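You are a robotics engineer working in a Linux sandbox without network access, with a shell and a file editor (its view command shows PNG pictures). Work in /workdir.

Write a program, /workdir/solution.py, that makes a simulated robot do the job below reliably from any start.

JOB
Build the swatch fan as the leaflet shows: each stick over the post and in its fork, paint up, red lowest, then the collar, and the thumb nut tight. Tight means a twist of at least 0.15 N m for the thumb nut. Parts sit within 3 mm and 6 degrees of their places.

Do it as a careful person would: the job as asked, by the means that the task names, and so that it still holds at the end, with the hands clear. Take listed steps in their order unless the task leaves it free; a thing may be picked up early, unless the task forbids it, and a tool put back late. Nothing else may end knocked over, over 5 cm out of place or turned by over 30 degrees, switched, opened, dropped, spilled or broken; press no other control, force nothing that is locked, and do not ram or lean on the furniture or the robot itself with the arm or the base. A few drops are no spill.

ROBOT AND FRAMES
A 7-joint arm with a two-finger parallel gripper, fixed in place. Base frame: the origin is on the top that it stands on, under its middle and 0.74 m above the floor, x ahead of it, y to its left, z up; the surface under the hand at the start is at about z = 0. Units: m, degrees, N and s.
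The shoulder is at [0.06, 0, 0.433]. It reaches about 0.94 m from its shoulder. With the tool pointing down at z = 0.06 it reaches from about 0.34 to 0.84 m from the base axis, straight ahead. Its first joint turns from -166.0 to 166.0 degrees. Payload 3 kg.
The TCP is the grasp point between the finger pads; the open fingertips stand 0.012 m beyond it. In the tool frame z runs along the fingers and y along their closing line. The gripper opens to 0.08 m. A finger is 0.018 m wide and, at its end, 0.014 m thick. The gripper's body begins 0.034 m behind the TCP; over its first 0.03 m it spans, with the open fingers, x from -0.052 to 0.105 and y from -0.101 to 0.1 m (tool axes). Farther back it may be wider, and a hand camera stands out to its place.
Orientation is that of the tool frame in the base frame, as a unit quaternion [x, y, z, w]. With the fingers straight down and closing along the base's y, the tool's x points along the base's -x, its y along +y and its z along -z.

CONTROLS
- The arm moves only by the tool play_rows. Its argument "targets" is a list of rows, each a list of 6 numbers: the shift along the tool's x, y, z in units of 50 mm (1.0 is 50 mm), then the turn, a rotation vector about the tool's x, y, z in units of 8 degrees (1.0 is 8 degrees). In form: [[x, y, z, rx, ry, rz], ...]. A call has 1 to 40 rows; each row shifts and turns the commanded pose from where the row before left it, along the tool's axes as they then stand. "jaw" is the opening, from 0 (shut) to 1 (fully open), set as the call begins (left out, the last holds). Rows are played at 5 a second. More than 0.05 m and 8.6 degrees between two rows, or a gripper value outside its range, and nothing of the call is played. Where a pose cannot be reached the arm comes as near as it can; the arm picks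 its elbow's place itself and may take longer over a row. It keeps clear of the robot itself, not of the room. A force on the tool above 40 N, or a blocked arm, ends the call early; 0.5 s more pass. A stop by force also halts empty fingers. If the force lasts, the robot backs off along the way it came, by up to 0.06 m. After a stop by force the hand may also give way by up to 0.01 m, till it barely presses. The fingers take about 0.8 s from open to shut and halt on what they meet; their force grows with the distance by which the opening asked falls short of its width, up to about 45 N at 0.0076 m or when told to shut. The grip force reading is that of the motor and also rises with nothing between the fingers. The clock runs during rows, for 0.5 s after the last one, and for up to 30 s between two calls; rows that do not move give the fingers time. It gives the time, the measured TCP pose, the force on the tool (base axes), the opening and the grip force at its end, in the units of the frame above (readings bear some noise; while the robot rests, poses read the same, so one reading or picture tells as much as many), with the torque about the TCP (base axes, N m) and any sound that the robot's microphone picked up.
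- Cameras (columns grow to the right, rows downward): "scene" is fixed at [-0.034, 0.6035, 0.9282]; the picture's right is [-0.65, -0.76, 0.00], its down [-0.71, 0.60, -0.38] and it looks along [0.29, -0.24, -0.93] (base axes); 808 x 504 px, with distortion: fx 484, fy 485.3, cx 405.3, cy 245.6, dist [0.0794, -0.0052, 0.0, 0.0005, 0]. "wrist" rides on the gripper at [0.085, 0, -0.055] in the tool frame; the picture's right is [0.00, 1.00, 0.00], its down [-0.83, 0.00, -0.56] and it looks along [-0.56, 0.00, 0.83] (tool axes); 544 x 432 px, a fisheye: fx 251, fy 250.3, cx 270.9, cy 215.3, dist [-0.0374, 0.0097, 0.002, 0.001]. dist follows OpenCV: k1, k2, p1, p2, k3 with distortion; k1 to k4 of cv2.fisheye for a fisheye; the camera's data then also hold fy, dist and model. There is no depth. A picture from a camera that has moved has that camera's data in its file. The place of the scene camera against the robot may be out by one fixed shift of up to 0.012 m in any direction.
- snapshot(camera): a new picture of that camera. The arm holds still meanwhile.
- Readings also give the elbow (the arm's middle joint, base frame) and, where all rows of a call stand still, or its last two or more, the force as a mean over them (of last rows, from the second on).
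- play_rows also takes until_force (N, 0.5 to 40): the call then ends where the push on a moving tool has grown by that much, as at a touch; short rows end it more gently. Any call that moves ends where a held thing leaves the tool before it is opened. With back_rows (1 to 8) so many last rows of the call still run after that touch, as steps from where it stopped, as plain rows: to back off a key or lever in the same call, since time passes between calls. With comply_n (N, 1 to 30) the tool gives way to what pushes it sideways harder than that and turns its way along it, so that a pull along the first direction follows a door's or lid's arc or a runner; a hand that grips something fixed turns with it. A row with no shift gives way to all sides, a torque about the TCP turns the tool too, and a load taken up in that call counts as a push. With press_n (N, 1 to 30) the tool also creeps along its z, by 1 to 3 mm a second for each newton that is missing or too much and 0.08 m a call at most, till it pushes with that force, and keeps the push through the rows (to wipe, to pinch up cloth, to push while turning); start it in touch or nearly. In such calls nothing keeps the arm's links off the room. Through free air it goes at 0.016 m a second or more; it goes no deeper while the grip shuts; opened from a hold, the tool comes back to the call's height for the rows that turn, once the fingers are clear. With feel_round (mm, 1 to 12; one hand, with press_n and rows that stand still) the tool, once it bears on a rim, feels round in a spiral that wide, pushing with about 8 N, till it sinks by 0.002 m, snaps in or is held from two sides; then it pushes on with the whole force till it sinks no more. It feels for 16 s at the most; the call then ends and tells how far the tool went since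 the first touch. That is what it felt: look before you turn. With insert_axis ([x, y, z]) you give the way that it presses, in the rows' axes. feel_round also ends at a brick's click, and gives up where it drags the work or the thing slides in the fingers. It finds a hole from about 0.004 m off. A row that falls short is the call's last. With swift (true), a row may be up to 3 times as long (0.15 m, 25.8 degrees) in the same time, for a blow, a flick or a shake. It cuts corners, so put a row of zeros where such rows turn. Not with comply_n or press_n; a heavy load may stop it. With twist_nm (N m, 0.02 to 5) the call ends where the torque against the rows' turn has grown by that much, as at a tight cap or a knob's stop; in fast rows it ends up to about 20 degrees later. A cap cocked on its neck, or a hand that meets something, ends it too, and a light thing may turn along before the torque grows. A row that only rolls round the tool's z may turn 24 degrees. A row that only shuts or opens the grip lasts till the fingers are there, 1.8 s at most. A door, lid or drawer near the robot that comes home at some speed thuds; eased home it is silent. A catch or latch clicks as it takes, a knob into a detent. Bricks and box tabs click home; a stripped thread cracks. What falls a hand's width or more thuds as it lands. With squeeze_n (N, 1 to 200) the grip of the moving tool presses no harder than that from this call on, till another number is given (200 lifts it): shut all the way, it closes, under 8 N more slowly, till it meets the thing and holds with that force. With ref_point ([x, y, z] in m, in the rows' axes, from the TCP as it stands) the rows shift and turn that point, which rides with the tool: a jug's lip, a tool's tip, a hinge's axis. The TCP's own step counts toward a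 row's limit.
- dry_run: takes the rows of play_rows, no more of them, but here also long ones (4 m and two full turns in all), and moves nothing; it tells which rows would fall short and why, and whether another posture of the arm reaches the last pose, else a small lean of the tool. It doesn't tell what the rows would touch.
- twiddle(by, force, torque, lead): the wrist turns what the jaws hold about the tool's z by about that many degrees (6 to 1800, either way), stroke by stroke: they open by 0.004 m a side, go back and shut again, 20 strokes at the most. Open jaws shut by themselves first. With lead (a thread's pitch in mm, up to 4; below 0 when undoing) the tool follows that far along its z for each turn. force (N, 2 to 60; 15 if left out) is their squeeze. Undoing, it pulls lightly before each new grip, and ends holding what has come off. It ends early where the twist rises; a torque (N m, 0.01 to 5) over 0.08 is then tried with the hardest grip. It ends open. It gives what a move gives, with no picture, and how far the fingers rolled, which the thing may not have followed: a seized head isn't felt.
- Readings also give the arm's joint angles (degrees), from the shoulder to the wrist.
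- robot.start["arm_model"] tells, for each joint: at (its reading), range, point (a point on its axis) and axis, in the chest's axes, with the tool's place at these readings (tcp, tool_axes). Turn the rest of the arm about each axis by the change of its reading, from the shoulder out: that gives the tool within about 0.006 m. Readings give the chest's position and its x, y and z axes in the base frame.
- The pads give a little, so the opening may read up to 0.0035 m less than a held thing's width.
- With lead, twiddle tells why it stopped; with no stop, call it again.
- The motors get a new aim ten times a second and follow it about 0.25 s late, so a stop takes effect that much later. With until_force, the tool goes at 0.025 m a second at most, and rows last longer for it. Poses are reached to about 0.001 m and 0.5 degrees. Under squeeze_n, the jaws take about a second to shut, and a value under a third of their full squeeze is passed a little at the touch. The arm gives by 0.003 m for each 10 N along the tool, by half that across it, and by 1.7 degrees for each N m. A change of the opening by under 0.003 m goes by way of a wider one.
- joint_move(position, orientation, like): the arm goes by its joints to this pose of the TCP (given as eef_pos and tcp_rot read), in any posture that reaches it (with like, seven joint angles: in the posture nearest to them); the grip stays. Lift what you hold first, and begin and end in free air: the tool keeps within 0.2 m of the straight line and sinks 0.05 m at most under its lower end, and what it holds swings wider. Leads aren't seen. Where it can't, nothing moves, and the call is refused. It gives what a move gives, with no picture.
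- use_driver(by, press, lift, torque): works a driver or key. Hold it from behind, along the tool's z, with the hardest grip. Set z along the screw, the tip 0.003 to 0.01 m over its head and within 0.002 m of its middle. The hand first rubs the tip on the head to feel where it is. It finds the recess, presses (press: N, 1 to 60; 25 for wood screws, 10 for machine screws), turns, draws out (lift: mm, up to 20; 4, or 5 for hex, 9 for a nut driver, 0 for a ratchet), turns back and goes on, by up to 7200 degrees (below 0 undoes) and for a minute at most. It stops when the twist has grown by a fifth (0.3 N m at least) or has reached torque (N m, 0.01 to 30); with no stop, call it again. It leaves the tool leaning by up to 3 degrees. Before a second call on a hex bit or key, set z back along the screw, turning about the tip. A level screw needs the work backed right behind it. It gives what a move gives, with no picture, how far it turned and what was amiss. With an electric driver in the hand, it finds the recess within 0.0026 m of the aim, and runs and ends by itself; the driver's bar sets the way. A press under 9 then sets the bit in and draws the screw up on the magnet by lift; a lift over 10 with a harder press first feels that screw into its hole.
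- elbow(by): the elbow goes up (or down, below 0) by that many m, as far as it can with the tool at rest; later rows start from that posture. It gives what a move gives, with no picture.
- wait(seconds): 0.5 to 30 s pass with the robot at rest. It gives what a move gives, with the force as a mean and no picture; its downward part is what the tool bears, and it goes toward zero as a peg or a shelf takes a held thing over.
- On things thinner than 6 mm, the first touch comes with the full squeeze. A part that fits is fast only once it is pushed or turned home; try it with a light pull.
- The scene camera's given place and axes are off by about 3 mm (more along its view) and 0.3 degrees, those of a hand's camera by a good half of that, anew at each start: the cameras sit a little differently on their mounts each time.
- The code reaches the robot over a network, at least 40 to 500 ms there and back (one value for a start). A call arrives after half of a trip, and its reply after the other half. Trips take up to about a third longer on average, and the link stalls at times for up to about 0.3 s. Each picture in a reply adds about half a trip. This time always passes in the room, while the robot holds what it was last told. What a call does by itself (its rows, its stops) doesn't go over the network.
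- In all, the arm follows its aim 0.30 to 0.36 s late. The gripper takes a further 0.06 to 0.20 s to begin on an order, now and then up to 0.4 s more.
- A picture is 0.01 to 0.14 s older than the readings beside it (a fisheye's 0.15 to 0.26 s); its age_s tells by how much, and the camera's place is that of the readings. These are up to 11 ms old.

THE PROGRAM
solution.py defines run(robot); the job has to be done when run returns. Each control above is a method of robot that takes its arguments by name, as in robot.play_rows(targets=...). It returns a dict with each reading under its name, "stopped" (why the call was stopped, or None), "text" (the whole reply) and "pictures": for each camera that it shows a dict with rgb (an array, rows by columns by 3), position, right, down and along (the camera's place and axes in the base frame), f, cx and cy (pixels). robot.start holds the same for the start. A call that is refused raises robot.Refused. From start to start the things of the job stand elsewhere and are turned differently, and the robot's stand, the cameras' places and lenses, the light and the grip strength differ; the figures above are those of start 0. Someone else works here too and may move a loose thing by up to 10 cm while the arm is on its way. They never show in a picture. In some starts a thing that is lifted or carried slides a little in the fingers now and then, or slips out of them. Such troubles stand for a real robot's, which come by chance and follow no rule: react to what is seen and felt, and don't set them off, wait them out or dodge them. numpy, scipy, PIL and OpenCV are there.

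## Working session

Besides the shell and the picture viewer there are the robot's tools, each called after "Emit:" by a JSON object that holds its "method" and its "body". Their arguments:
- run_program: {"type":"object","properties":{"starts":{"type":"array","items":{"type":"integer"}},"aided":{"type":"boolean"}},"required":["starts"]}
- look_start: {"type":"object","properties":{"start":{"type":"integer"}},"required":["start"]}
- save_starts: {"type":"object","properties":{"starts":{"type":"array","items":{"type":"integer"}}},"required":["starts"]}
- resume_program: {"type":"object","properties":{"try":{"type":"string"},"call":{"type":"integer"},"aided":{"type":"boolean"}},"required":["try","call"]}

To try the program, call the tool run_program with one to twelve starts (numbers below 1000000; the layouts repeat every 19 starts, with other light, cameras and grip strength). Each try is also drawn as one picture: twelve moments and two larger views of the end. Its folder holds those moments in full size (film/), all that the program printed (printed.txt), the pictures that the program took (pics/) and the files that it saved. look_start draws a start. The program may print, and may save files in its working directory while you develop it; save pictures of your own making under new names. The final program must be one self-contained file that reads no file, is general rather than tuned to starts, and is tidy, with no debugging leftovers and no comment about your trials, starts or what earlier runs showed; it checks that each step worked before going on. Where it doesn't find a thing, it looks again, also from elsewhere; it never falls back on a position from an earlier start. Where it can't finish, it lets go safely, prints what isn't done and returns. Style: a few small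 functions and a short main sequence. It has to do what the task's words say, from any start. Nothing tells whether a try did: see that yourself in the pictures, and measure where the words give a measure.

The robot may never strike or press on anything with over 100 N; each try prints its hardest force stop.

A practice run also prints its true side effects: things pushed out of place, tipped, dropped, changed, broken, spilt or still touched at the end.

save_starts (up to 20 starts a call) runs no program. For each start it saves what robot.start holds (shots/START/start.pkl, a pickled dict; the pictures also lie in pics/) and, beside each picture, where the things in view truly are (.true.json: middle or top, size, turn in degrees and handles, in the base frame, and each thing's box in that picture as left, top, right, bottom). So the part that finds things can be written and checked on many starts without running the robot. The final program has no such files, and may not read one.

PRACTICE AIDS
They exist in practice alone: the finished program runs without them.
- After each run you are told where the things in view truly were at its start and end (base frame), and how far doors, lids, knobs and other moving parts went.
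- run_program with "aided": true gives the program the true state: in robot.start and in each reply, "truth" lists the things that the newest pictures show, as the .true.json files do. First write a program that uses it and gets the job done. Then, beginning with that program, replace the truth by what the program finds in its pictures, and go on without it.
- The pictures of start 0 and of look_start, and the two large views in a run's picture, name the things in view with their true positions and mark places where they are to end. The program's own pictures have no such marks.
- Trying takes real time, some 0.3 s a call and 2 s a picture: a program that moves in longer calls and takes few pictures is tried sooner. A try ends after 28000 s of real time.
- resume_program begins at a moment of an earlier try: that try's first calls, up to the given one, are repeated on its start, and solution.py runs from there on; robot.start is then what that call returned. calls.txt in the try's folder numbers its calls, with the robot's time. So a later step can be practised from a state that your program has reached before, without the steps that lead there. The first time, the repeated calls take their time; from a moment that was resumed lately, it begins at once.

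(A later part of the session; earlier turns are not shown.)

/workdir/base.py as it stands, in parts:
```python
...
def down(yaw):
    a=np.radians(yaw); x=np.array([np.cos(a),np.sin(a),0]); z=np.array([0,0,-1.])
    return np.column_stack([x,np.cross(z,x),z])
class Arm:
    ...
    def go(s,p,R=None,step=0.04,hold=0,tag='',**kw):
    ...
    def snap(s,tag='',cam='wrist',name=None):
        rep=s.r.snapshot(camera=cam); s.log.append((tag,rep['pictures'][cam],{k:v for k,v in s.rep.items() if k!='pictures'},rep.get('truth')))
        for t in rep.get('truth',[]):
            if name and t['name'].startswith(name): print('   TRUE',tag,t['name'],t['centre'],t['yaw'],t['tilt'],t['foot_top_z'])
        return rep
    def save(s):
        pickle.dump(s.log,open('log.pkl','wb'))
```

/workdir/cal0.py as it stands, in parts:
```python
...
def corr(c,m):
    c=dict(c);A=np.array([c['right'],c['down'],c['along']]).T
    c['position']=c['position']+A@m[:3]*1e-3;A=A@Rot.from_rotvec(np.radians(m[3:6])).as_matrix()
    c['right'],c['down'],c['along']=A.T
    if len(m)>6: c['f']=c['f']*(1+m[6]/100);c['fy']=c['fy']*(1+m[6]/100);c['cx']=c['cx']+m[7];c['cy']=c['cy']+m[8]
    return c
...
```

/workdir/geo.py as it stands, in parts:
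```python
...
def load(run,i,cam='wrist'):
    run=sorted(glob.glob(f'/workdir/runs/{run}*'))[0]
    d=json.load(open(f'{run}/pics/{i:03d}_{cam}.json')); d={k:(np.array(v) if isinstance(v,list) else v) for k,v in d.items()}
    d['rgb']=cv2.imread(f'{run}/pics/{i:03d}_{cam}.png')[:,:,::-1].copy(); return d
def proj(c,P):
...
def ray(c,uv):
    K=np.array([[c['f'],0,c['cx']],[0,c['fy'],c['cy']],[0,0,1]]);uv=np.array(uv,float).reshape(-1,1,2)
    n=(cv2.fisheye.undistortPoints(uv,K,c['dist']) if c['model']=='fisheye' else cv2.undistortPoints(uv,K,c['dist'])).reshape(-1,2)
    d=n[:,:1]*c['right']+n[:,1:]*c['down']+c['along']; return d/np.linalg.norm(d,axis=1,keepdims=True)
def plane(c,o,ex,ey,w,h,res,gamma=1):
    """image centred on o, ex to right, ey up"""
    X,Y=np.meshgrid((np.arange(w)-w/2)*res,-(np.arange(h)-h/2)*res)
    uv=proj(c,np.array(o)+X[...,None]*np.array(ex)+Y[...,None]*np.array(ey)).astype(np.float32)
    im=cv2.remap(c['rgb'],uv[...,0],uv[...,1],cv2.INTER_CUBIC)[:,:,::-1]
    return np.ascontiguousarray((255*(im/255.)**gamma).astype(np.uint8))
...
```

Emit:
{"method": "run_program", "body": {"starts": [19], "aided": true}}

```text
start 19: the program ran to its end; ended at 11 s after 41 calls; force stops 0; side effects: none; picture: runs/007_start19/film.png
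truly, at the start (base frame, m): red swatch stick middle [0.276, 0.193, 0.021], turned -90.0 degrees; orange swatch stick middle [0.276, 0.641, 0.021], turned -90.0 degrees; yellow swatch stick middle [0.276, 0.285, 0.021], turned -90.0 degrees; green swatch stick middle [0.276, 0.733, 0.021], turned -90.0 degrees; teal swatch stick middle [0.276, 0.147, 0.021], turned -90.0 degrees; blue swatch stick middle [0.276, 0.595, 0.021], turned -90.0 degrees; purple swatch stick middle [0.276, 0.687, 0.021], turned -90.0 degrees; pink swatch stick middle [0.276, 0.239, 0.021], turned -90.0 degrees; gold collar middle [0.142, 0.637, 0.01], turned -76.0 degrees; thumb nut middle [0.104, 0.369, 0.013], turned -5.0 degrees; black work board middle [0.265, 0.44, 0.009], turned -90.0 degrees; swatch stand middle [0.31, 0.44, 0.037], turned -90.0 degrees
truly, at the end (base frame, m): red swatch stick middle [0.276, 0.193, 0.021], turned -90.0 degrees; orange swatch stick middle [0.276, 0.641, 0.021], turned -90.0 degrees; yellow swatch stick middle [0.276, 0.285, 0.021], turned -90.0 degrees; green swatch stick middle [0.276, 0.733, 0.021], turned -90.0 degrees; teal swatch stick middle [0.276, 0.147, 0.021], turned -90.0 degrees; blue swatch stick middle [0.276, 0.595, 0.021], turned -90.0 degrees; purple swatch stick middle [0.276, 0.687, 0.021], turned -90.0 degrees; pink swatch stick middle [0.276, 0.239, 0.021], turned -90.0 degrees; gold collar middle [0.142, 0.637, 0.01], turned -76.0 degrees; thumb nut middle [0.104, 0.369, 0.013], turned -5.0 degrees; pink towel middle [0.312, -0.029, 0.027], its own corners [[0.26, 0.063, 0.003], [0.349, -0.032, 0.003], [0.232, -0.116, 0.006], [0.368, 0.084, 0.003]], 21% lying open; leaflet middle [0.439, -0.552, 0.133], turned -90.0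 degrees
5, 0.193, 0.027] every row is in reach
f [0.285, 0.193, 0.027] every row is in reach
f [0.3, 0.193, 0.027] every row is in reach
f [0.285, 0.097, 0.027] would fall short: row 1 (row 1: joint 4 at its end (1 is at the shoulder); short by 0.022 m and 0.0 degrees; another posture of the arm reaches the last pose)
f [0.295, 0.097, 0.027] would fall short: row 1 (row 1: the arm would meet the robot's body; short by 0.007 m and 0.0 degrees; another posture of the arm reaches the last pose)
f [0.305, 0.097, 0.027] every row is in reach
p-10 [0.255, 0.147, 0.027] would fall short: row 1, 2 (row 1: the arm would meet the robot's body; short by 0.052 m and 4.0 degrees; no clear posture reaches the last pose from here; it does with the tool turned by [0.0, 15.0, 0.0] degrees about the base axes)
p10 [0.255, 0.147, 0.027] every row is in reach
n [0.104, 0.369, 0.02] every row is in reach
n [0.104, 0.35, 0.02] every row is in reach
n [0.104, 0.33, 0.02] every row is in reach
n [0.167, 0.337, 0.02] every row is in reach
n [0.219, 0.261, 0.02] every row is in reach
n [0.179, 0.316, 0.02] every row is in reach
go [361.7  -0.  299. ] err [ 1.7 -0.  -1. ] [-0.34  0.06  0.15] [-0.7, -0.4, -0.4] 0.0801  7.2
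go [ 249.7 -248.4  351. ] err [-0.3  1.6  1. ] [-0.06 -0.1  -0.25] [0.8, 0.3, 0.0] 0.0801  9.3
s3 [0.097, -0.245, 0.027] would fall short: row 1 (row 1: joint 2, 4 at its end (1 is at the shoulder); short by 0.052 m and 7.0 degrees; another posture of the arm reaches the last pose)
s3 [0.097, -0.255, 0.027] every row is in reach
s3 [0.097, -0.265, 0.027] every row is in reach
s3 [0.097, -0.275, 0.027] every row is in reach
s3 [0.097, -0.285, 0.027] every row is in reach
s3 [0.143, -0.245, 0.027] every row is in reach
s3 [0.143, -0.255, 0.027] every row is in reach
s3 [0.143, -0.265, 0.027] every row is in reach
s3 [0.143, -0.275, 0.027] every row is in reach
s3 [0.143, -0.285, 0.027] every row is in reach
p-5 [0.097, -0.255, 0.027] would fall short: row 1, 2 (row 1: joint 2, 4 at its end (1 is at the shoulder); short by 0.075 m and 11.0 degrees; another posture of the arm reaches the last pose)
p-10 [0.097, -0.255, 0.027] would fall short: row 1, 2 (row 1: joint 4 at its end (1 is at the shoulder); short by 0.102 m and 15.0 degrees; another posture of the arm reaches the last pose)
p-15 [0.097, -0.255, 0.027] would fall short: row 1, 2 (row 1: joint 2, 4 at its end (1 is at the shoulder); short by 0.114 m and 17.0 degrees; another posture of the arm reaches the last pose)
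```

```bash
cd /workdir; head -32 runs/007*/printed.txt | cut -c1-700
```

```text
go [362.  199.1 249.9] err [ 2.  -0.9 -0.1] [ 0.    0.11 -0.  ] [0.7, -0.1, -0.2] 0.0801  2.6
t [0.4, 0.147, 0.027] every row is in reach
{'stopped': None, 'text': 'every row is in reach', 'every row is in reach': '', 'truth': [{'name': 'red swatch stick', 'centre': [0.276, 0.193, 0.021], 'size': [0.018, 0.14, 0.005], 'yaw': -90.0, 'tilt': 0, 'foot_top_z': [0.018, 0.023]}, {'name': 'orange swatch stick', 'centre': [0.276, 0.641, 0.021], 'size': [0.018, 0.14, 0.005], 'yaw': -90.0, 'tilt': 0, 'foot_top_z': [0.018, 0.023]}, {'name': 'yellow swatch stick', 'centre': [0.276, 0.285, 0.021], 'size': [0.018, 0.14, 0.005], 'yaw': -90.0, 'tilt': 0, 'foot_top_z': [0.018, 0.023]}, {'name': 'green swatch stick', 'centre': [0.276, 0.733, 0.021], 'size': [0.018, 0.14, 0.005], 'yaw': -90.0, 'tilt': 0, 'foot_top_z': [0.018, 0.023]}, {'name': '
t [0.22, 0.147, 0.027] would fall short: row 1, 2 (row 1: the arm would meet the robot's body; short by 0.069 m and 0.0 degrees; no clear posture reaches the last pose from here; it does with the tool turned by [0.0, 30.0, 0.0] degrees about the base axes)
{'stopped': None, 'text': "would fall short: row 1, 2 (row 1: the arm would meet the robot's body; short by 0.069 m and 0.0 degrees; no clear posture reaches the last pose from here; it does with the tool turned by [0.0, 30.0, 0.0] degrees about the base axes)", 'would fall short': "row 1, 2 (row 1: the arm would meet the robot's body; short by 0.069 m and 0.0 degrees; no clear posture reaches the last pose from here; it does with the tool turned by [0.0, 30.0, 0.0] degrees about the base axes)", 'truth': [{'name': 'red swatch stick', 'centre': [0.276, 0.193, 0.021], 'size': [0.018, 0.14, 0.005], 'yaw': -90.0, 'tilt':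 0, 'foot_top_z': [0.018, 0.023]}, {'name': 'orange swatch stick', 'centre'
f [0.245, 0.147, 0.027] would fall short: row 1, 2 (row 1: the arm would meet the robot's body; short by 0.034 m and 0.0 degrees; no clear posture reaches the last pose from here; it does with the tool turned by [-11.0, 11.0, 0.0] degrees about the base axes)
f [0.255, 0.147, 0.027] would fall short: row 1, 2 (row 1: the arm would meet the robot's body; short by 0.038 m and 0.0 degrees; no clear posture reaches the last pose from here; it does with the tool turned by [-11.0, 11.0, 0.0] degrees about the base axes)
f [0.265, 0.147, 0.027] would fall short: row 1, 2 (row 1: the arm would meet the robot's body; short by 0.03 m and 0.0 degrees; another posture of the arm reaches the last pose)
f [0.275, 0.147, 0.027] every row is in reach
f [0.285, 0.147, 0.027] every row is in reach
f [0.3, 0.147, 0.027] every row is in reach
f [0.245, 0.193, 0.027] would fall short: row 2 (row 2: the arm would meet the robot's body; short by 0.024 m and 0.0 degrees; no clear posture reaches the last pose from here; it does with the tool turned by [-11.0, 11.0, 0.0] degrees about the base axes)
f [0.255, 0.193, 0.027] would fall short: row 2 (row 2: the arm would meet the robot's body; short by 0.009 m and 0.0 degrees; no clear posture reaches the last pose from here; it does with the tool turned by [-11.0, 11.0, 0.0] degrees about the base axes)
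f [0.265, 0.193, 0.027] every row is in reach
f [0.275, 0.193, 0.027] every row is in reach
f [0.285, 0.193, 0.027] every row is in reach
f [0.3, 0.193, 0.027] every row is in reach
f [0.285, 0.097, 0.027] would fall short: row 1 (row 1: joint 4 at its end (1 is at the shoulder); short by 0.022 m and 0.0 degrees; another posture of the arm reaches the last pose)
f [0.295, 0.097, 0.027] would fall short: row 1 (row 1: the arm would meet the robot's body; short by 0.007 m and 0.0 degrees; another posture of the arm reaches the last pose)
f [0.305, 0.097, 0.027] every row is in reach
p-10 [0.255, 0.147, 0.027] would fall short: row 1, 2 (row 1: the arm would meet the robot's body; short by 0.052 m and 4.0 degrees; no clear posture reaches the last pose from here; it does with the tool turned by [0.0, 15.0, 0.0] degrees about the base axes)
p10 [0.255, 0.147, 0.027] every row is in reach
n [0.104, 0.369, 0.02] every row is in reach
n [0.104, 0.35, 0.02] every row is in reach
n [0.104, 0.33, 0.02] every row is in reach
n [0.167, 0.337, 0.02] every row is in reach
n [0.219, 0.261, 0.02] every row is in reach
n [0.179, 0.316, 0.02] every row is in reach
go [361.7  -0.  299. ] err [ 1.7 -0.  -1. ] [-0.34  0.06  0.15] [-0.7, -0.4, -0.4] 0.0801  7.2
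go [ 249.7 -248.4  351. ] err [-0.3  1.6  1. ] [-0.06 -0.1  -0.25] [0.8, 0.3, 0.0] 0.0801  9.3
s3 [0.097, -0.245, 0.027] would fall short: row 1 (row 1: joint 2, 4 at its end (1 is at the shoulder); short by 0.052 m and 7.0 degrees; another posture of the arm reaches the last pose)
s3 [0.097, -0.255, 0.027] every row is in reach
```

```bash
cd /workdir; cat > cal1.py <<'E'
from geo import *
from cal0 import corr
import pickle,sys
from scipy.optimize import least_squares
from scipy.ndimage import map_coordinates, gaussian_filter1d
np.set_printoptions(suppress=True,linewidth=200)
log=pickle.load(open('runs/004_start8/log.pkl','rb'))
G=float(sys.argv[1]); FREE=int(sys.argv[2])
C=[l[1] for l in log[:6]]+[log[6][1],log[12][1],log[18][1]]
def edges(c,ch,P,N,k=3):
    uv=proj(c,P);T=np.cross([0,0,1],N);t=proj(c,P+T*1e-4)-uv;n=np.stack([t[:,1],-t[:,0]],1);n/=np.linalg.norm(n,axis=1,keepdims=True)
    n*=np.sign(((proj(c,P+N*1e-4)-uv)*n).sum(1))[:,None]
    s=np.arange(-k-3,k+3.01,.05);q=uv[:,None]+s[None,:,None]*n[:,None]
    pr=map_coordinates(ch,[q[...,1],q[...,0]],order=3);g=-gaussian_filter1d(pr,16,axis=1,order=1)*20
    j=g[:,60:-60].argmax(1)+60;st=g[np.arange(len(j)),j]
    ok=(j>60)&(j<len(s)-61)&(np.hypot(uv[:,0]-271,uv[:,1]-215)<255)&(uv[:,1]>5)&(uv[:,1]<275)
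    return uv+s[j,None]*n,n,st*ok
names='mx my mz rx ry rz f cx cy sx sy syaw top hw hd pv pu br bb b1 hx hz hr l0 l1 lw rr sw'.split()
x=np.array([0]*9+[0,0,0,24,105,65,-40,0,11,0,0,0,20.4,3.3,30,70,4.5,9,6.]);x0=x.copy()
sig=np.array([3,3,3,1,1,1]+([1,3,3] if FREE else [1e-3]*3)+[1,.01,1,3,.01,.01,3,.01,2,.01,1,3,.01,1,1,1,1,1,1.])
def model(x,i):
    d=dict(zip(names,x));out=[];eye=C[i]['position']
    R=Rot.from_euler('z',-90+d['syaw'],degrees=True).as_matrix();o=np.array([360+d['sx'],490+d['sy'],0])
    P=[];N=[]
    for g in(1,-1):
        for u in np.arange(-98,99,4):P.append([u,g*d['hd'],d['top']]);N.append([0,g,0])
        for v in np.arange(-58,59,4):P.append([g*d['hw'],v,d['top']]);N.append([g,0,0])
    P=(np.array(P)@R.T+o)/1e3;N=np.array(N)@R.T
    out.append(('lum',P,N,((eye-P)*N).sum(1)<0,d['b1']))
    a=np.radians(np.arange(0,360,10));cn=np.stack([np.cos(a),np.sin(a),0*a],1)
    P=(o+R@[d['pu'],d['pv'],36]+cn*d['br'])/1e3;side=((eye-np.array([.32,.49,0])-cn*.011)*cn).sum(1)>0;P[side,2]=d['top']/1e3
    out.append(('gold',P,cn,np.ones(36,bool),d['bb']))
    ys=[.243,.691,.335,.783,.197,.645,.737,.289][max(0,i-6):]
    for y in ys:
        o=np.array([265+d['hx'],y*1e3,d['hz']])/1e3;c2=cn[::2]
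        P=o+c2*d['hr']/1e3;out.append(('lum',P,-c2,((eye-P)*-c2).sum(1)<0.01,d['b1']))
        P=o+c2*d['rr']/1e3;out.append(('lum',P,c2,(((eye-P)*c2).sum(1)<0.0)&(c2[:,0]<.6),d['b1']))
        P=[];N=[]
        for s in np.linspace(33,67,6):
            for g in(1,-1):P.append([s,g*d['lw'],0]);N.append([0,g,0])
        for t in(-2,0,2):P+=[[d['l0'],t,0],[d['l1'],t,0]];N+=[[-1,0,0],[1,0,0]]
        out.append(('min',o+np.array(P)*1e-3,np.array(N,float),np.arange(18)>=12,-d['b1']))
        P=o+np.array([[s,g*d['sw'],0] for s in(12,18,24,76,82,88,94) for g in(1,-1)])/1e3;N=np.array([[0,g,0.] for s in range(7) for g in(1,-1)])
        out.append(('lum',P,N,((eye-P)*N).sum(1)<0.0,d['b1']))
    return out
for it in range(4):
    obs=[]
    for i,c in enumerate(C):
        f=255*(c['rgb']/255.)**G;ch={'lum':f.mean(2),'min':-f.min(2),'gold':200*(f[...,0]-f[...,2])/(f[...,0]+f[...,2]+5)};cc=corr(c,x[:9]);ob=[]
        for j,(k,P,N,vis,b) in enumerate(model(x,i)):
            e,n,st=edges(cc,ch[k],P,N,[7,3,2,2][it]);ok=(st>4)&vis&(np.linalg.norm(P-c['position'],axis=1)<(.3 if j<2 else .17))
            if ok.any():ob.append((j,ok,e[ok],n[ok]))
        obs.append(ob)
    def res(x,split=False):
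        r=[]
        for i,ob in enumerate(obs):
            M=model(x,i);cc=corr(C[i],x[:9]);r.append(np.concatenate([[0]]+[((proj(cc,M[j][1][ok])-e)*n).sum(1)+M[j][4] for j,ok,e,n in ob]))
        return r if split else np.concatenate(r+[(x-x0)/sig*.3])
    r=least_squares(res,x,loss='cauchy',f_scale=.4,x_scale=np.minimum(sig,1));x=r.x
print(' '.join(f'{n}={v:.2f}' for n,v in zip(names,x)));print([(len(q),round(float(np.median(abs(q))),2)) for q in res(x,True)])
E
sed -i "s/\[(x-x0)\/sig\*.3\]/[(x-x0)\/sig*.03]*100/" cal1.py; for a in "1 0" "1 1" "2.2 0" "2.2 1"; do python3 cal1.py $a; done
```

```text
mx=-1.42 my=-2.98 mz=0.59 rx=-0.11 ry=-0.25 rz=0.36 f=0.00 cx=-0.00 cy=0.00 sx=-1.00 sy=0.02 syaw=-0.53 top=23.42 hw=105.01 hd=64.99 pv=-39.88 pu=-0.01 br=11.02 bb=-0.00 b1=-0.47 hx=-0.93 hz=20.40 hr=3.12 l0=30.28 l1=70.00 lw=4.50 rr=9.25 sw=6.23
[(1, 0.0), (147, 0.13), (132, 0.27), (186, 0.17), (134, 0.54), (71, 0.38), (87, 0.34), (98, 0.37), (65, 0.48)]
mx=-1.48 my=-2.72 mz=0.05 rx=-0.26 ry=-1.76 rz=0.11 f=0.45 cx=-6.67 cy=1.35 sx=-1.18 sy=0.02 syaw=-0.51 top=23.44 hw=105.00 hd=65.00 pv=-39.77 pu=-0.01 br=11.04 bb=-0.00 b1=-0.74 hx=-0.94 hz=20.40 hr=2.98 l0=30.50 l1=70.00 lw=4.50 rr=9.41 sw=6.34
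[(1, 0.0), (147, 0.22), (133, 0.38), (187, 0.23), (135, 0.46), (70, 0.46), (88, 0.19), (101, 0.23), (71, 0.41)]
mx=-1.28 my=-3.19 mz=0.60 rx=-0.14 ry=-0.32 rz=0.44 f=0.00 cx=-0.00 cy=0.00 sx=-1.07 sy=0.02 syaw=-0.63 top=23.20 hw=105.01 hd=64.99 pv=-39.85 pu=-0.01 br=11.13 bb=-0.00 b1=-0.71 hx=-1.08 hz=20.40 hr=3.25 l0=30.13 l1=70.00 lw=4.50 rr=9.12 sw=6.10
[(1, 0.0), (143, 0.13), (135, 0.22), (175, 0.18), (126, 0.41), (70, 0.39), (87, 0.47), (98, 0.39), (64, 0.61)]
mx=-1.47 my=-2.63 mz=-0.25 rx=-0.52 ry=-1.52 rz=0.18 f=0.70 cx=-5.61 cy=2.76 sx=-1.27 sy=0.03 syaw=-0.54 top=23.15 hw=105.00 hd=65.00 pv=-39.68 pu=-0.01 br=11.13 bb=-0.00 b1=-1.05 hx=-1.01 hz=20.40 hr=3.03 l0=30.43 l1=70.00 lw=4.50 rr=9.35 sw=6.26
[(1, 0.0), (143, 0.17), (135, 0.34), (176, 0.21), (121, 0.4), (70, 0.34), (87, 0.21), (100, 0.25), (67, 0.37)]
```

```bash
cd /workdir; cat base.py > solution.py; cat >> solution.py <<'E'
def run(robot):
    a=Arm(robot)
    T={t['name']:t for t in robot.start['truth']}
    yaw=T['red swatch stick']['yaw']
    B=Rot.from_euler('z',yaw,degrees=True).as_matrix()
    c=np.array(T['red swatch stick']['centre'])-B@[.247,0.006,0.021]
    W=lambda u,v,z: c+B@np.array([u,v,z])
    R0=down(yaw-90)
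    a.go([a.p[0],a.p[1],0.35])
    a.go(W(0,-0.02,0.35),R0,hold=2); a.snap('over')
    for d,r,z in ((0,0.06,0.2),(70,0.08,0.12),(35,0.1,0.16),(0,0.08,0.10),(-35,0.1,0.16),(-70,0.08,0.12),(-70,0.04,0.09),(0,0.04,0.09),(70,0.04,0.09),(0,0.08,0.10)):
        R=down(yaw-90+d); a.go(W(0,0,z)-R[:,0]*r,R,hold=2); a.snap('cal')
    for i in range(8):
        a.go(a.cp+B[:,0]*0.0003,hold=2); a.snap('step')
    for u in (-.2,.2):
        a.go(W(u,0.04,.12),R0,hold=2); a.snap('sticks')
        a.go(W(u,0.04,.06),R0,hold=2); a.snap('sticks')
        a.go(W(u,0.04,.12),R0)
    a.save()
E
```

```text
(no output)
```

Emit:
{"method": "run_program", "body": {"starts": [8,10,3], "aided": true}}

```text
start 8: the program ran to its end; ended at 56 s after 49 calls; force stops 0; side effects: none; picture: runs/008_start8/film.png
truly, at the start (base frame, m): red swatch stick middle [0.326, 0.243, 0.021], turned -90.0 degrees; orange swatch stick middle [0.326, 0.691, 0.021], turned -90.0 degrees; yellow swatch stick middle [0.326, 0.335, 0.021], turned -90.0 degrees; green swatch stick middle [0.326, 0.783, 0.021], turned -90.0 degrees; teal swatch stick middle [0.326, 0.197, 0.021], turned -90.0 degrees; blue swatch stick middle [0.326, 0.645, 0.021], turned -90.0 degrees; purple swatch stick middle [0.326, 0.737, 0.021], turned -90.0 degrees; pink swatch stick middle [0.326, 0.289, 0.021], turned -90.0 degrees; gold collar middle [0.191, 0.594, 0.01], turned -175.0 degrees; thumb nut middle [0.208, 0.421, 0.015], turned -153.0 degrees; black work board middle [0.315, 0.49, 0.009], turned -90.0 degrees; swatch stand middle [0.36, 0.49, 0.037], turned -90.0 degrees
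truly, at the end (base frame, m): red swatch stick middle [0.326, 0.243, 0.021], turned -90.0 degrees; orange swatch stick middle [0.326, 0.691, 0.021], turned -90.0 degrees; yellow swatch stick middle [0.326, 0.335, 0.021], turned -90.0 degrees; green swatch stick middle [0.326, 0.783, 0.021], turned -90.0 degrees; teal swatch stick middle [0.326, 0.197, 0.021], turned -90.0 degrees; blue swatch stick middle [0.326, 0.645, 0.021], turned -90.0 degrees; purple swatch stick middle [0.326, 0.737, 0.021], turned -90.0 degrees; pink swatch stick middle [0.326, 0.289, 0.021], turned -90.0 degrees; gold collar middle [0.191, 0.594, 0.01], turned -175.0 degrees; thumb nut middle [0.208, 0.421, 0.015], turned -153.0 degrees; swatch stand middle [0.36, 0.49, 0.037], turned -90.0 degrees; black work board middle [0.315, 0.49, 0.009], turned -90.0 degrees; pink towel middle [0.362, 0.021, 0.027], its own corners [[0.31, 0.113, 0.003], [0.399, 0.018, 0.003], [0.282, -0.066, 0.006], [0.418, 0.134, 0.003]], 21% lying open; leaflet middle [0.595, 0.467, 0.133], turned -91.0 degrees
go [132.4 372.4 349.9] err [-0.1 -0.3 -0.1] [ 0.    0.   -0.11] [0.9, -1.2, -0.2] 0.0799  1.0
go [298.4 489.5 349.4] err [-1.6 -0.5 -0.6] [0. 0. 0.] [0.65, 0.49, 0.07] 0.0799  3.4
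go [379.6 492.6 198.3] err [-0.4  2.6 -1.7] [0. 0. 0.] [0.55, 0.59, -0.23] 0.0799  5.8
go [346.8 565.4 119.5] err [-0.6  0.2 -0.5] [ 0.09  0.07 -0.05] [-0.1, 0.32, -0.19] 0.0799  9.3
go [401.3 548.2 160.4] err [-0.6  0.8  0.4] [-0.03  0.11  0.09] [0.3, -0.2, -0.03] 0.0799  11.8
go [399.1 490.1  99.7] err [-0.9  0.1 -0.3] [ 0.    0.   -0.11] [0.2, -0.16, -0.14] 0.0799  14.2
go [400.4 432.9 160.1] err [-1.5  0.3  0.1] [-0.18  0.18 -0.09] [-0.32, -0.64, 0.34] 0.0799  16.6
go [347.2 415.5 120.6] err [-0.2  0.7  0.6] [-0.16 -0.03 -0.11] [-0.27, -0.45, 0.08] 0.0799  19.1
go [332.1 452.5  91.7] err [-1.6  0.1  1.7] [-0.16 -0.03 -0.2 ] [0.31, 0.17, -0.19] 0.0799  20.9
go [359.5 490.3  89.5] err [-0.5  0.3 -0.5] [0. 0. 0.] [0.11, 0.37, -0.17] 0.0799  24.1
go [333.5 529.   90.3] err [-0.2  1.4  0.3] [ 0.16 -0.03 -0.05] [-0.25, 0.29, -0.15] 0.0799  27.4
go [399.8 490.2 100.4] err [-0.2  0.2  0.4] [-0.23  0.11 -0.11] [0.01, -0.13, -0.15] 0.0799  30.6
go [399.7 490.3 100.4] err [-0.3  0.6  0.4] [-0.23  0.11 -0.11] [-0.16, -0.01, 0.06] 0.0799  32.2
go [400.4 489.4 100.3] err [0.4 0.  0.3] [-0.23  0.11 -0.11] [-0.18, -0.09, 0.1] 0.0799  33.9
go [400.4 489.4 100.3] err [0.4 0.3 0.3] [-0.23  0.11 -0.11] [-0.08, 0.2, 0.04] 0.0799  35.5
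go [400.4 489.4 100.3] err [0.4 0.6 0.3] [-0.23  0.11 -0.11] [-0.07, -0.1, 0.36] 0.0799  37.1
go [400.4 489.4 100.3] err [0.4 0.9 0.3] [-0.23  0.11 -0.11] [-0.07, 0.0, -0.2] 0.0799  38.8
go [400.4 487.9 100.2] err [ 0.4 -0.3  0.2] [-0.23  0.11 -0.11] [0.13, -0.1, 0.26] 0.0799  40.4
go [400.4 487.9 100.1] err [0.4 0.  0.1] [-0.23  0.11 -0.11] [-0.29, 0.1, -0.03] 0.0799  42.1
go [400.4 487.9 100.1] err [0.4 0.3 0.1] [-0.23  0.11 -0.11] [-0.01, 0.2, -0.18] 0.0799  43.7
go [359.4 688.5 121.2] err [-0.6 -1.5  1.2] [-0.    0.11 -0.11] [-0.2, 0.64, 0.24] 0.0799  46.3
go [358.5 689.9  57.4] err [-1.5 -0.1 -2.6] [-0.    0.11 -0.11] [0.06, 0.52, -0.24] 0.0799  48.2
go [360.  690.4 118.7] err [ 0.   0.4 -1.3] [-0.11 -0.   -0.11] [1.0, 0.0, 0.4] 0.0799  49.6
go [359.  289.9 120.5] err [-1.  -0.1  0.5] [-0.    0.11 -0.11] [-0.1, -0.42, 0.35] 0.0799  52.8
go [357.9 289.2  60. ] err [-2.1 -0.8  0. ] [-0.    0.11 -0.11] [0.27, 0.82, -0.29] 0.0799  54.7
go [359.3 288.3 120.2] err [-0.7 -1.7  0.2] [-0.    0.11 -0.11] [-0.4, -0.4, 0.9] 0.0799  56.1

start 10: the program ran to its end; ended at 55 s after 49 calls; force stops 0; side effects: none; picture: runs/008_start10/film.png
truly, at the start (base frame, m): red swatch stick middle [0.402, -0.059, 0.021], turned -135.0 degrees; orange swatch stick middle [0.719, 0.258, 0.021], turned -135.0 degrees; yellow swatch stick middle [0.467, 0.006, 0.021], turned -135.0 degrees; green swatch stick middle [0.784, 0.323, 0.021], turned -135.0 degrees; teal swatch stick middle [0.37, -0.091, 0.021], turned -135.0 degrees; blue swatch stick middle [0.687, 0.225, 0.021], turned -135.0 degrees; purple swatch stick middle [0.752, 0.29, 0.021], turned -135.0 degrees; pink swatch stick middle [0.435, -0.026, 0.021], turned -135.0 degrees; gold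 collar middle [0.619, 0.242, 0.01], turned 170.0 degrees; thumb nut middle [0.435, 0.132, 0.015], turned 94.0 degrees; swatch stand middle [0.601, 0.092, 0.037], turned -135.0 degrees; black work board middle [0.569, 0.124, 0.009], turned -135.0 degrees; leaflet middle [0.701, -0.128, 0.133], turned -135.0 degrees
truly, at the end (base frame, m): red swatch stick middle [0.402, -0.059, 0.021], turned -135.0 degrees; orange swatch stick middle [0.719, 0.258, 0.021], turned -135.0 degrees; yellow swatch stick middle [0.467, 0.006, 0.021], turned -135.0 degrees; green swatch stick middle [0.784, 0.323, 0.021], turned -135.0 degrees; teal swatch stick middle [0.37, -0.091, 0.021], turned -135.0 degrees; blue swatch stick middle [0.687, 0.225, 0.021], turned -135.0 degrees; purple swatch stick middle [0.752, 0.29, 0.021], turned -135.0 degrees; pink swatch stick middle [0.435, -0.026, 0.021], turned -135.0 degrees; gold collar middle [0.619, 0.242, 0.01], turned 170.0 degrees; thumb nut middle [0.435, 0.132, 0.015], turned 94.0 degrees; swatch stand middle [0.601, 0.092, 0.037], turned -135.0 degrees; black work board middle [0.569, 0.124, 0.009], turned -135.0 degrees; leaflet middle [0.701, -0.128, 0.133], turned -135.0 degrees; pink towel middle [0.271, -0.241, 0.027], its own corners [[0.3, -0.139, 0.003], [0.295, -0.27, 0.003], [0.152, -0.246, 0.006], [0.39, -0.201, 0.003]], 21% lying open
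2  75.2 350.1] err [-0.2  0.7  0.1] [ 0.   -0.11  0.  ] [-0.4, 0.3, -1.0] 0.0799  1.2
go [558.1 135.6 349.4] err [-0.2  1.6 -0.6] [-0.11  0.04  0.03] [0.67, 0.39, 0.04] 0.0799  3.5
go [612.9  78.6 200.3] err [-1.9  1.1  0.3] [-0.11  0.04  0.03] [0.53, -0.06, -0.35] 0.0799  5.9
go [645.2 152.9 119.7] err [ 0.3 -0.8 -0.3] [ 0.14 -0.09  0.18] [0.2, 0.31, 0.09] 0.0799  9.1
go [670.  103.8 160.3] err [-0.9  1.3  0.3] [-0.12 -0.1  -0.13] [-0.23, -0.24, 0.35] 0.0799  11.4
go [629.6  64.3  99.1] err [ 0.6  1.  -0.9] [-0.3  -0.12 -0.08] [0.08, 0.02, -0.21] 0.0799  13.8
go [589.8  21.1 159.8] err [ 0.  -0.3 -0.2] [ 0.13  0.34 -0.14] [-0.38, -0.42, 0.37] 0.0799  16.1
go [539.5  47.7 119.4] err [ 0.9  0.3 -0.6] [-0.06  0.1  -0.25] [0.08, -0.02, 0.0] 0.0799  18.5
go [555.9  83.7  89.7] err [ 0.4  0.1 -0.3] [-0.06  0.1  -0.25] [0.3, 0.22, -0.33] 0.0799  20.3
go [601.2  91.6  89.9] err [ 0.5 -0.  -0.1] [-0.09 -0.21  0.03] [0.24, -0.05, 0.07] 0.0799  23.4
go [608.8 137.9  89.9] err [ 0.1  1.1 -0.1] [ 0.05 -0.22 -0.07] [0.0, 0.2, -0.23] 0.0799  26.7
go [628.8  62.4  99.8] err [-0.2 -0.9 -0.2] [ 0.    0.   -0.23] [0.22, -0.42, 0.24] 0.0799  29.9
go [628.8  62.4  99.8] err [ 0.  -0.7 -0.2] [ 0.    0.   -0.33] [0.04, 0.1, -0.03] 0.0799  31.4
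go [628.8  62.3  99.8] err [ 0.2 -0.6 -0.2] [ 0.    0.   -0.33] [-0.16, 0.09, 0.18] 0.0799  33.0
go [628.8  62.3  99.8] err [ 0.5 -0.4 -0.2] [ 0.    0.   -0.33] [0.09, -0.14, -0.01] 0.0799  34.5
go [628.8  62.4  99.8] err [ 0.7 -0.1 -0.2] [ 0.    0.   -0.33] [0.02, -0.28, 0.25] 0.0799  36.1
go [627.5  62.7  99.9] err [-0.4  0.4 -0.1] [ 0.    0.   -0.33] [0.08, -0.05, 0.26] 0.0799  37.6
go [627.5  62.7  99.9] err [-0.2  0.6 -0.1] [ 0.    0.   -0.33] [0.31, 0.29, 0.09] 0.0799  39.2
go [627.5  62.7  99.9] err [ 0.   0.9 -0.1] [ 0.    0.   -0.33] [0.43, -0.22, 0.15] 0.0799  40.8
go [627.5  61.6  99.7] err [ 0.2 -0.  -0.3] [ 0.    0.   -0.33] [0.06, -0.23, -0.25] 0.0799  42.3
go [742.1 233.2 118.6] err [-0.   0.2 -1.4] [ 0.    0.   -0.33] [0.66, 0.33, 0.23] 0.0799  44.9
go [743.6 231.7  59.7] err [ 1.5 -1.3 -0.3] [ 0.    0.   -0.33] [0.46, 0.26, -0.28] 0.0799  46.7
go [742.4 233.2 118.7] err [ 0.3  0.2 -1.3] [ 0.    0.   -0.33] [0.3, -0.2, 0.3] 0.0799  48.0
go [457.2 -48.6 120.9] err [-2.1  1.2  0.9] [ 0.    0.   -0.33] [-0.38, -0.45, 0.15] 0.0799  51.4
go [458.3 -50.5  60.6] err [-1.  -0.7  0.6] [ 0.    0.   -0.23] [0.48, 0.11, -0.41] 0.0799  53.2
go [458.4 -49.2 118.5] err [-0.9  0.6 -1.5] [ 0.    0.   -0.33] [-0.9, -0.2, -0.4] 0.0799  54.5

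start 3: the program ran to its end; ended at 63 s after 49 calls; force stops 0; side effects: none; picture: runs/008_start3/film.png
truly, at the start (base frame, m): red swatch stick middle [0.143, -0.276, 0.021], turned 180.0 degrees; orange swatch stick middle [0.591, -0.276, 0.021], turned 180.0 degrees; yellow swatch stick middle [0.235, -0.276, 0.021], turned 180.0 degrees; green swatch stick middle [0.683, -0.276, 0.021], turned 180.0 degrees; teal swatch stick middle [0.097, -0.276, 0.021], turned 180.0 degrees; blue swatch stick middle [0.545, -0.276, 0.021], turned 180.0 degrees; purple swatch stick middle [0.637, -0.276, 0.021], turned 180.0 degrees; pink swatch stick middle [0.189, -0.276, 0.021], turned 180.0 degrees; gold collar middle [0.756, -0.227, 0.004], turned -70.0 degrees; thumb nut middle [0.476, -0.168, 0.015], turned 40.0 degrees; leaflet middle [0.343, -0.542, 0.133], turned -178.0 degrees; swatch stand middle [0.39, -0.31, 0.037], turned 180.0 degrees; black work board middle [0.39, -0.265, 0.009], turned 180.0 degrees
truly, at the end (base frame, m): red swatch stick middle [0.143, -0.276, 0.021], turned 180.0 degrees; orange swatch stick middle [0.591, -0.276, 0.021], turned 180.0 degrees; yellow swatch stick middle [0.235, -0.276, 0.021], turned 180.0 degrees; green swatch stick middle [0.683, -0.276, 0.021], turned 180.0 degrees; teal swatch stick middle [0.097, -0.276, 0.021], turned 180.0 degrees; blue swatch stick middle [0.545, -0.276, 0.021], turned 180.0 degrees; purple swatch stick middle [0.637, -0.276, 0.021], turned 180.0 degrees; pink swatch stick middle [0.189, -0.276, 0.021], turned 180.0 degrees; gold collar middle [0.756, -0.227, 0.004], turned -70.0 degrees; thumb nut middle [0.476, -0.168, 0.015], turned 40.0 degrees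; swatch stand middle [0.39, -0.31, 0.037], turned 180.0 degrees; black work board middle [0.39, -0.265, 0.009], turned 180.0 degrees; leaflet middle [0.343, -0.542, 0.133], turned -178.0 degrees; pink towel middle [-0.079, -0.312, 0.027], its own corners [[0.013, -0.26, 0.003], [-0.082, -0.349, 0.003], [-0.166, -0.232, 0.006], [0.034, -0.368, 0.003]], 21% lying open
0801  1.4
go [ 391.  -249.2  349.7] err [ 1.   0.8 -0.3] [ 0.16 -0.    0.16] [0.22, 0.46, 0.06] 0.0801  5.0
go [ 389.3 -331.8  199.6] err [-0.7 -1.8 -0.4] [ 0.16 -0.    0.16] [0.32, -0.3, -0.44] 0.0801  7.7
go [ 465.2 -296.1  119.8] err [ 0.   1.3 -0.2] [ 0.23 -0.04  0.04] [0.32, 0.06, -0.11] 0.0801  11.1
go [ 447.6 -352.2  160.3] err [ 0.2 -0.3  0.3] [-0.05 -0.1  -0.08] [-0.28, -0.09, 0.25] 0.0801  13.7
go [ 390.6 -350.2   99.1] err [ 0.6 -0.2 -0.9] [-0.08  0.08 -0.16] [-0.17, -0.39, 0.12] 0.0801  16.4
go [ 334.2 -352.   158.9] err [ 1.6 -0.1 -1.1] [-0.1  -0.05 -0.03] [0.02, -0.18, 0.22] 0.0801  19.0
go [ 315.7 -296.5  120.1] err [0.9 0.9 0.1] [-0.11 -0.02 -0.15] [-0.29, -0.26, -0.01] 0.0801  21.6
go [ 352.6 -280.6   89.2] err [ 0.2  3.1 -0.8] [-0.11 -0.02 -0.15] [0.4, 0.05, -0.22] 0.0801  23.6
go [ 390.4 -309.4   90.3] err [0.4 0.6 0.3] [-0.   -0.16 -0.  ] [0.11, -0.14, 0.16] 0.0801  27.1
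go [ 427.9 -283.5   89.7] err [ 0.3  0.2 -0.3] [-0.21  0.15  0.04] [0.1, 0.0, 0.09] 0.0801  30.5
go [ 390.1 -349.9   99.8] err [ 0.1  0.1 -0.2] [-0.32  0.16 -0.16] [-0.28, 0.02, -0.21] 0.0801  33.9
go [ 390.1 -349.9   99.7] err [ 0.4  0.1 -0.3] [-0.32  0.16 -0.32] [0.06, 0.16, 0.03] 0.0801  35.8
go [ 390.1 -349.9   99.7] err [ 0.7  0.1 -0.3] [-0.32  0.16 -0.32] [0.13, -0.05, 0.07] 0.0801  37.6
go [ 389.4 -349.5   99.8] err [ 0.3  0.5 -0.2] [-0.32  0.16 -0.32] [0.31, -0.2, 0.13] 0.0801  39.4
go [ 389.4 -349.4   99.8] err [ 0.6  0.6 -0.2] [-0.32  0.16 -0.32] [-0.01, 0.23, -0.02] 0.0801  41.3
go [ 389.4 -349.6   98.7] err [ 0.9  0.4 -1.3] [-0.32  0.16 -0.32] [-0.24, -0.07, -0.04] 0.0801  43.1
go [ 388.2 -349.3   99.4] err [ 0.   0.7 -0.6] [-0.32  0.16 -0.32] [-0.12, -0.17, 0.15] 0.0801  45.0
go [ 388.2 -349.3   99.4] err [ 0.3  0.7 -0.6] [-0.32  0.16 -0.32] [0.18, -0.13, -0.15] 0.0801  46.8
go [ 388.2 -350.2   99.5] err [ 0.6 -0.2 -0.5] [-0.32  0.16 -0.32] [0.32, -0.22, -0.1] 0.0801  48.6
go [ 590.3 -309.5  117.9] err [ 0.3  0.5 -2.1] [ 0.    0.16 -0.16] [0.41, -0.26, -0.03] 0.0801  51.5
go [ 591.3 -309.7   58.1] err [ 1.3  0.3 -1.9] [-0.08  0.24 -0.16] [0.07, -0.27, -0.38] 0.0801  53.5
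go [ 589.1 -309.6  119.8] err [-0.9  0.4 -0.2] [-0.08  0.24 -0.16] [0.0, 1.2, -0.3] 0.0801  55.1
go [ 190.  -309.3  119.7] err [ 0.   0.7 -0.3] [-0.08  0.24 -0.16] [-0.61, -0.12, 0.16] 0.0801  58.6
go [ 190.3 -310.7   59.1] err [ 0.3 -0.7 -0.9] [-0.08  0.24 -0.16] [0.33, -0.47, -0.11] 0.0801  60.7
go [ 190.  -309.7  120.2] err [0.  0.3 0.2] [-0.08  0.08 -0.08] [0.8, 0.6, -0.7] 0.0801  62.4
```

```bash
cd /workdir; ls runs; cat > /tmp/a.py <<'E'
import sys,pickle; sys.path.insert(0,'/workdir')
from geo import *
np.set_printoptions(suppress=True,linewidth=200)
for run in sorted(glob.glob('runs/*'))[-3:]:
    log=pickle.load(open(run+'/log.pkl','rb'))
    L=[l for l in log if l[0]=='step'];c0=L[0][1]
    o=c0['position']*[1,1,0]+[0,0,.024]+c0['along']*[1,1,0]*.05
    def rect(c):
        return cv2.cvtColor(plane(dict(c0,rgb=c['rgb']),o,[1,0,0],[0,-1,0],400,400,.0003),cv2.COLOR_BGR2GRAY).astype(np.float32)
    print(run)
    for l in L:
        w=np.eye(2,3,dtype=np.float32);_,w=cv2.findTransformECC(rect(c0),rect(l[1]),w,cv2.MOTION_TRANSLATION)
        c=l[1];d=ray(c0,proj(c,o))[0];pred=c0['position']+d*(o[2]-c0['position'][2])/d[2]-o
        print('image',(w[:,2]*.3).round(2),'by readings',(pred[:2]*1000).round(2))
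E
python3 /tmp/a.py
```

```text
002_start8
003_start8
004_start8
005_start8
006_start8
007_start19
008_start10
008_start3
008_start8
runs/008_start10
image [-0. -0.] by readings [-0.01  0.  ]
image [-0.    0.01] by readings [-0.01  0.  ]
image [-0.   -0.01] by readings [-0.01 -0.1 ]
image [ 0.   -0.02] by readings [-0.01 -0.1 ]
image [ 0.95 -0.05] by readings [ 1.19 -0.3 ]
image [ 0.96 -0.02] by readings [ 1.19 -0.3 ]
image [ 0.96 -0.04] by readings [ 1.19 -0.3 ]
image [1.04 0.96] by readings [1.1  0.81]
runs/008_start3
image [0. 0.] by readings [-0.01 -0.  ]
image [-0. -0.] by readings [-0.01 -0.  ]
image [ 0.97 -0.29] by readings [ 0.77 -0.21]
image [ 0.98 -0.33] by readings [ 0.77 -0.22]
image [ 0.96 -0.22] by readings [ 0.85 -0.73]
image [ 1.92 -0.66] by readings [ 1.69 -0.65]
image [ 1.94 -0.65] by readings [ 1.69 -0.66]
image [2.29 0.28] by readings [1.98 0.24]
runs/008_start8
image [-0.  0.] by readings [0. 0.]
image [-0.72  0.76] by readings [-0.78  0.54]
image [-0.73  0.78] by readings [-0.76  0.66]
image [-0.72  0.77] by readings [-0.76  0.65]
image [-0.71  0.75] by readings [-0.76  0.54]
image [-0.7   2.23] by readings [-0.9   2.05]
image [-0.7   2.24] by readings [-0.9   2.05]
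image [-0.69  2.24] by readings [-0.9   2.05]
```

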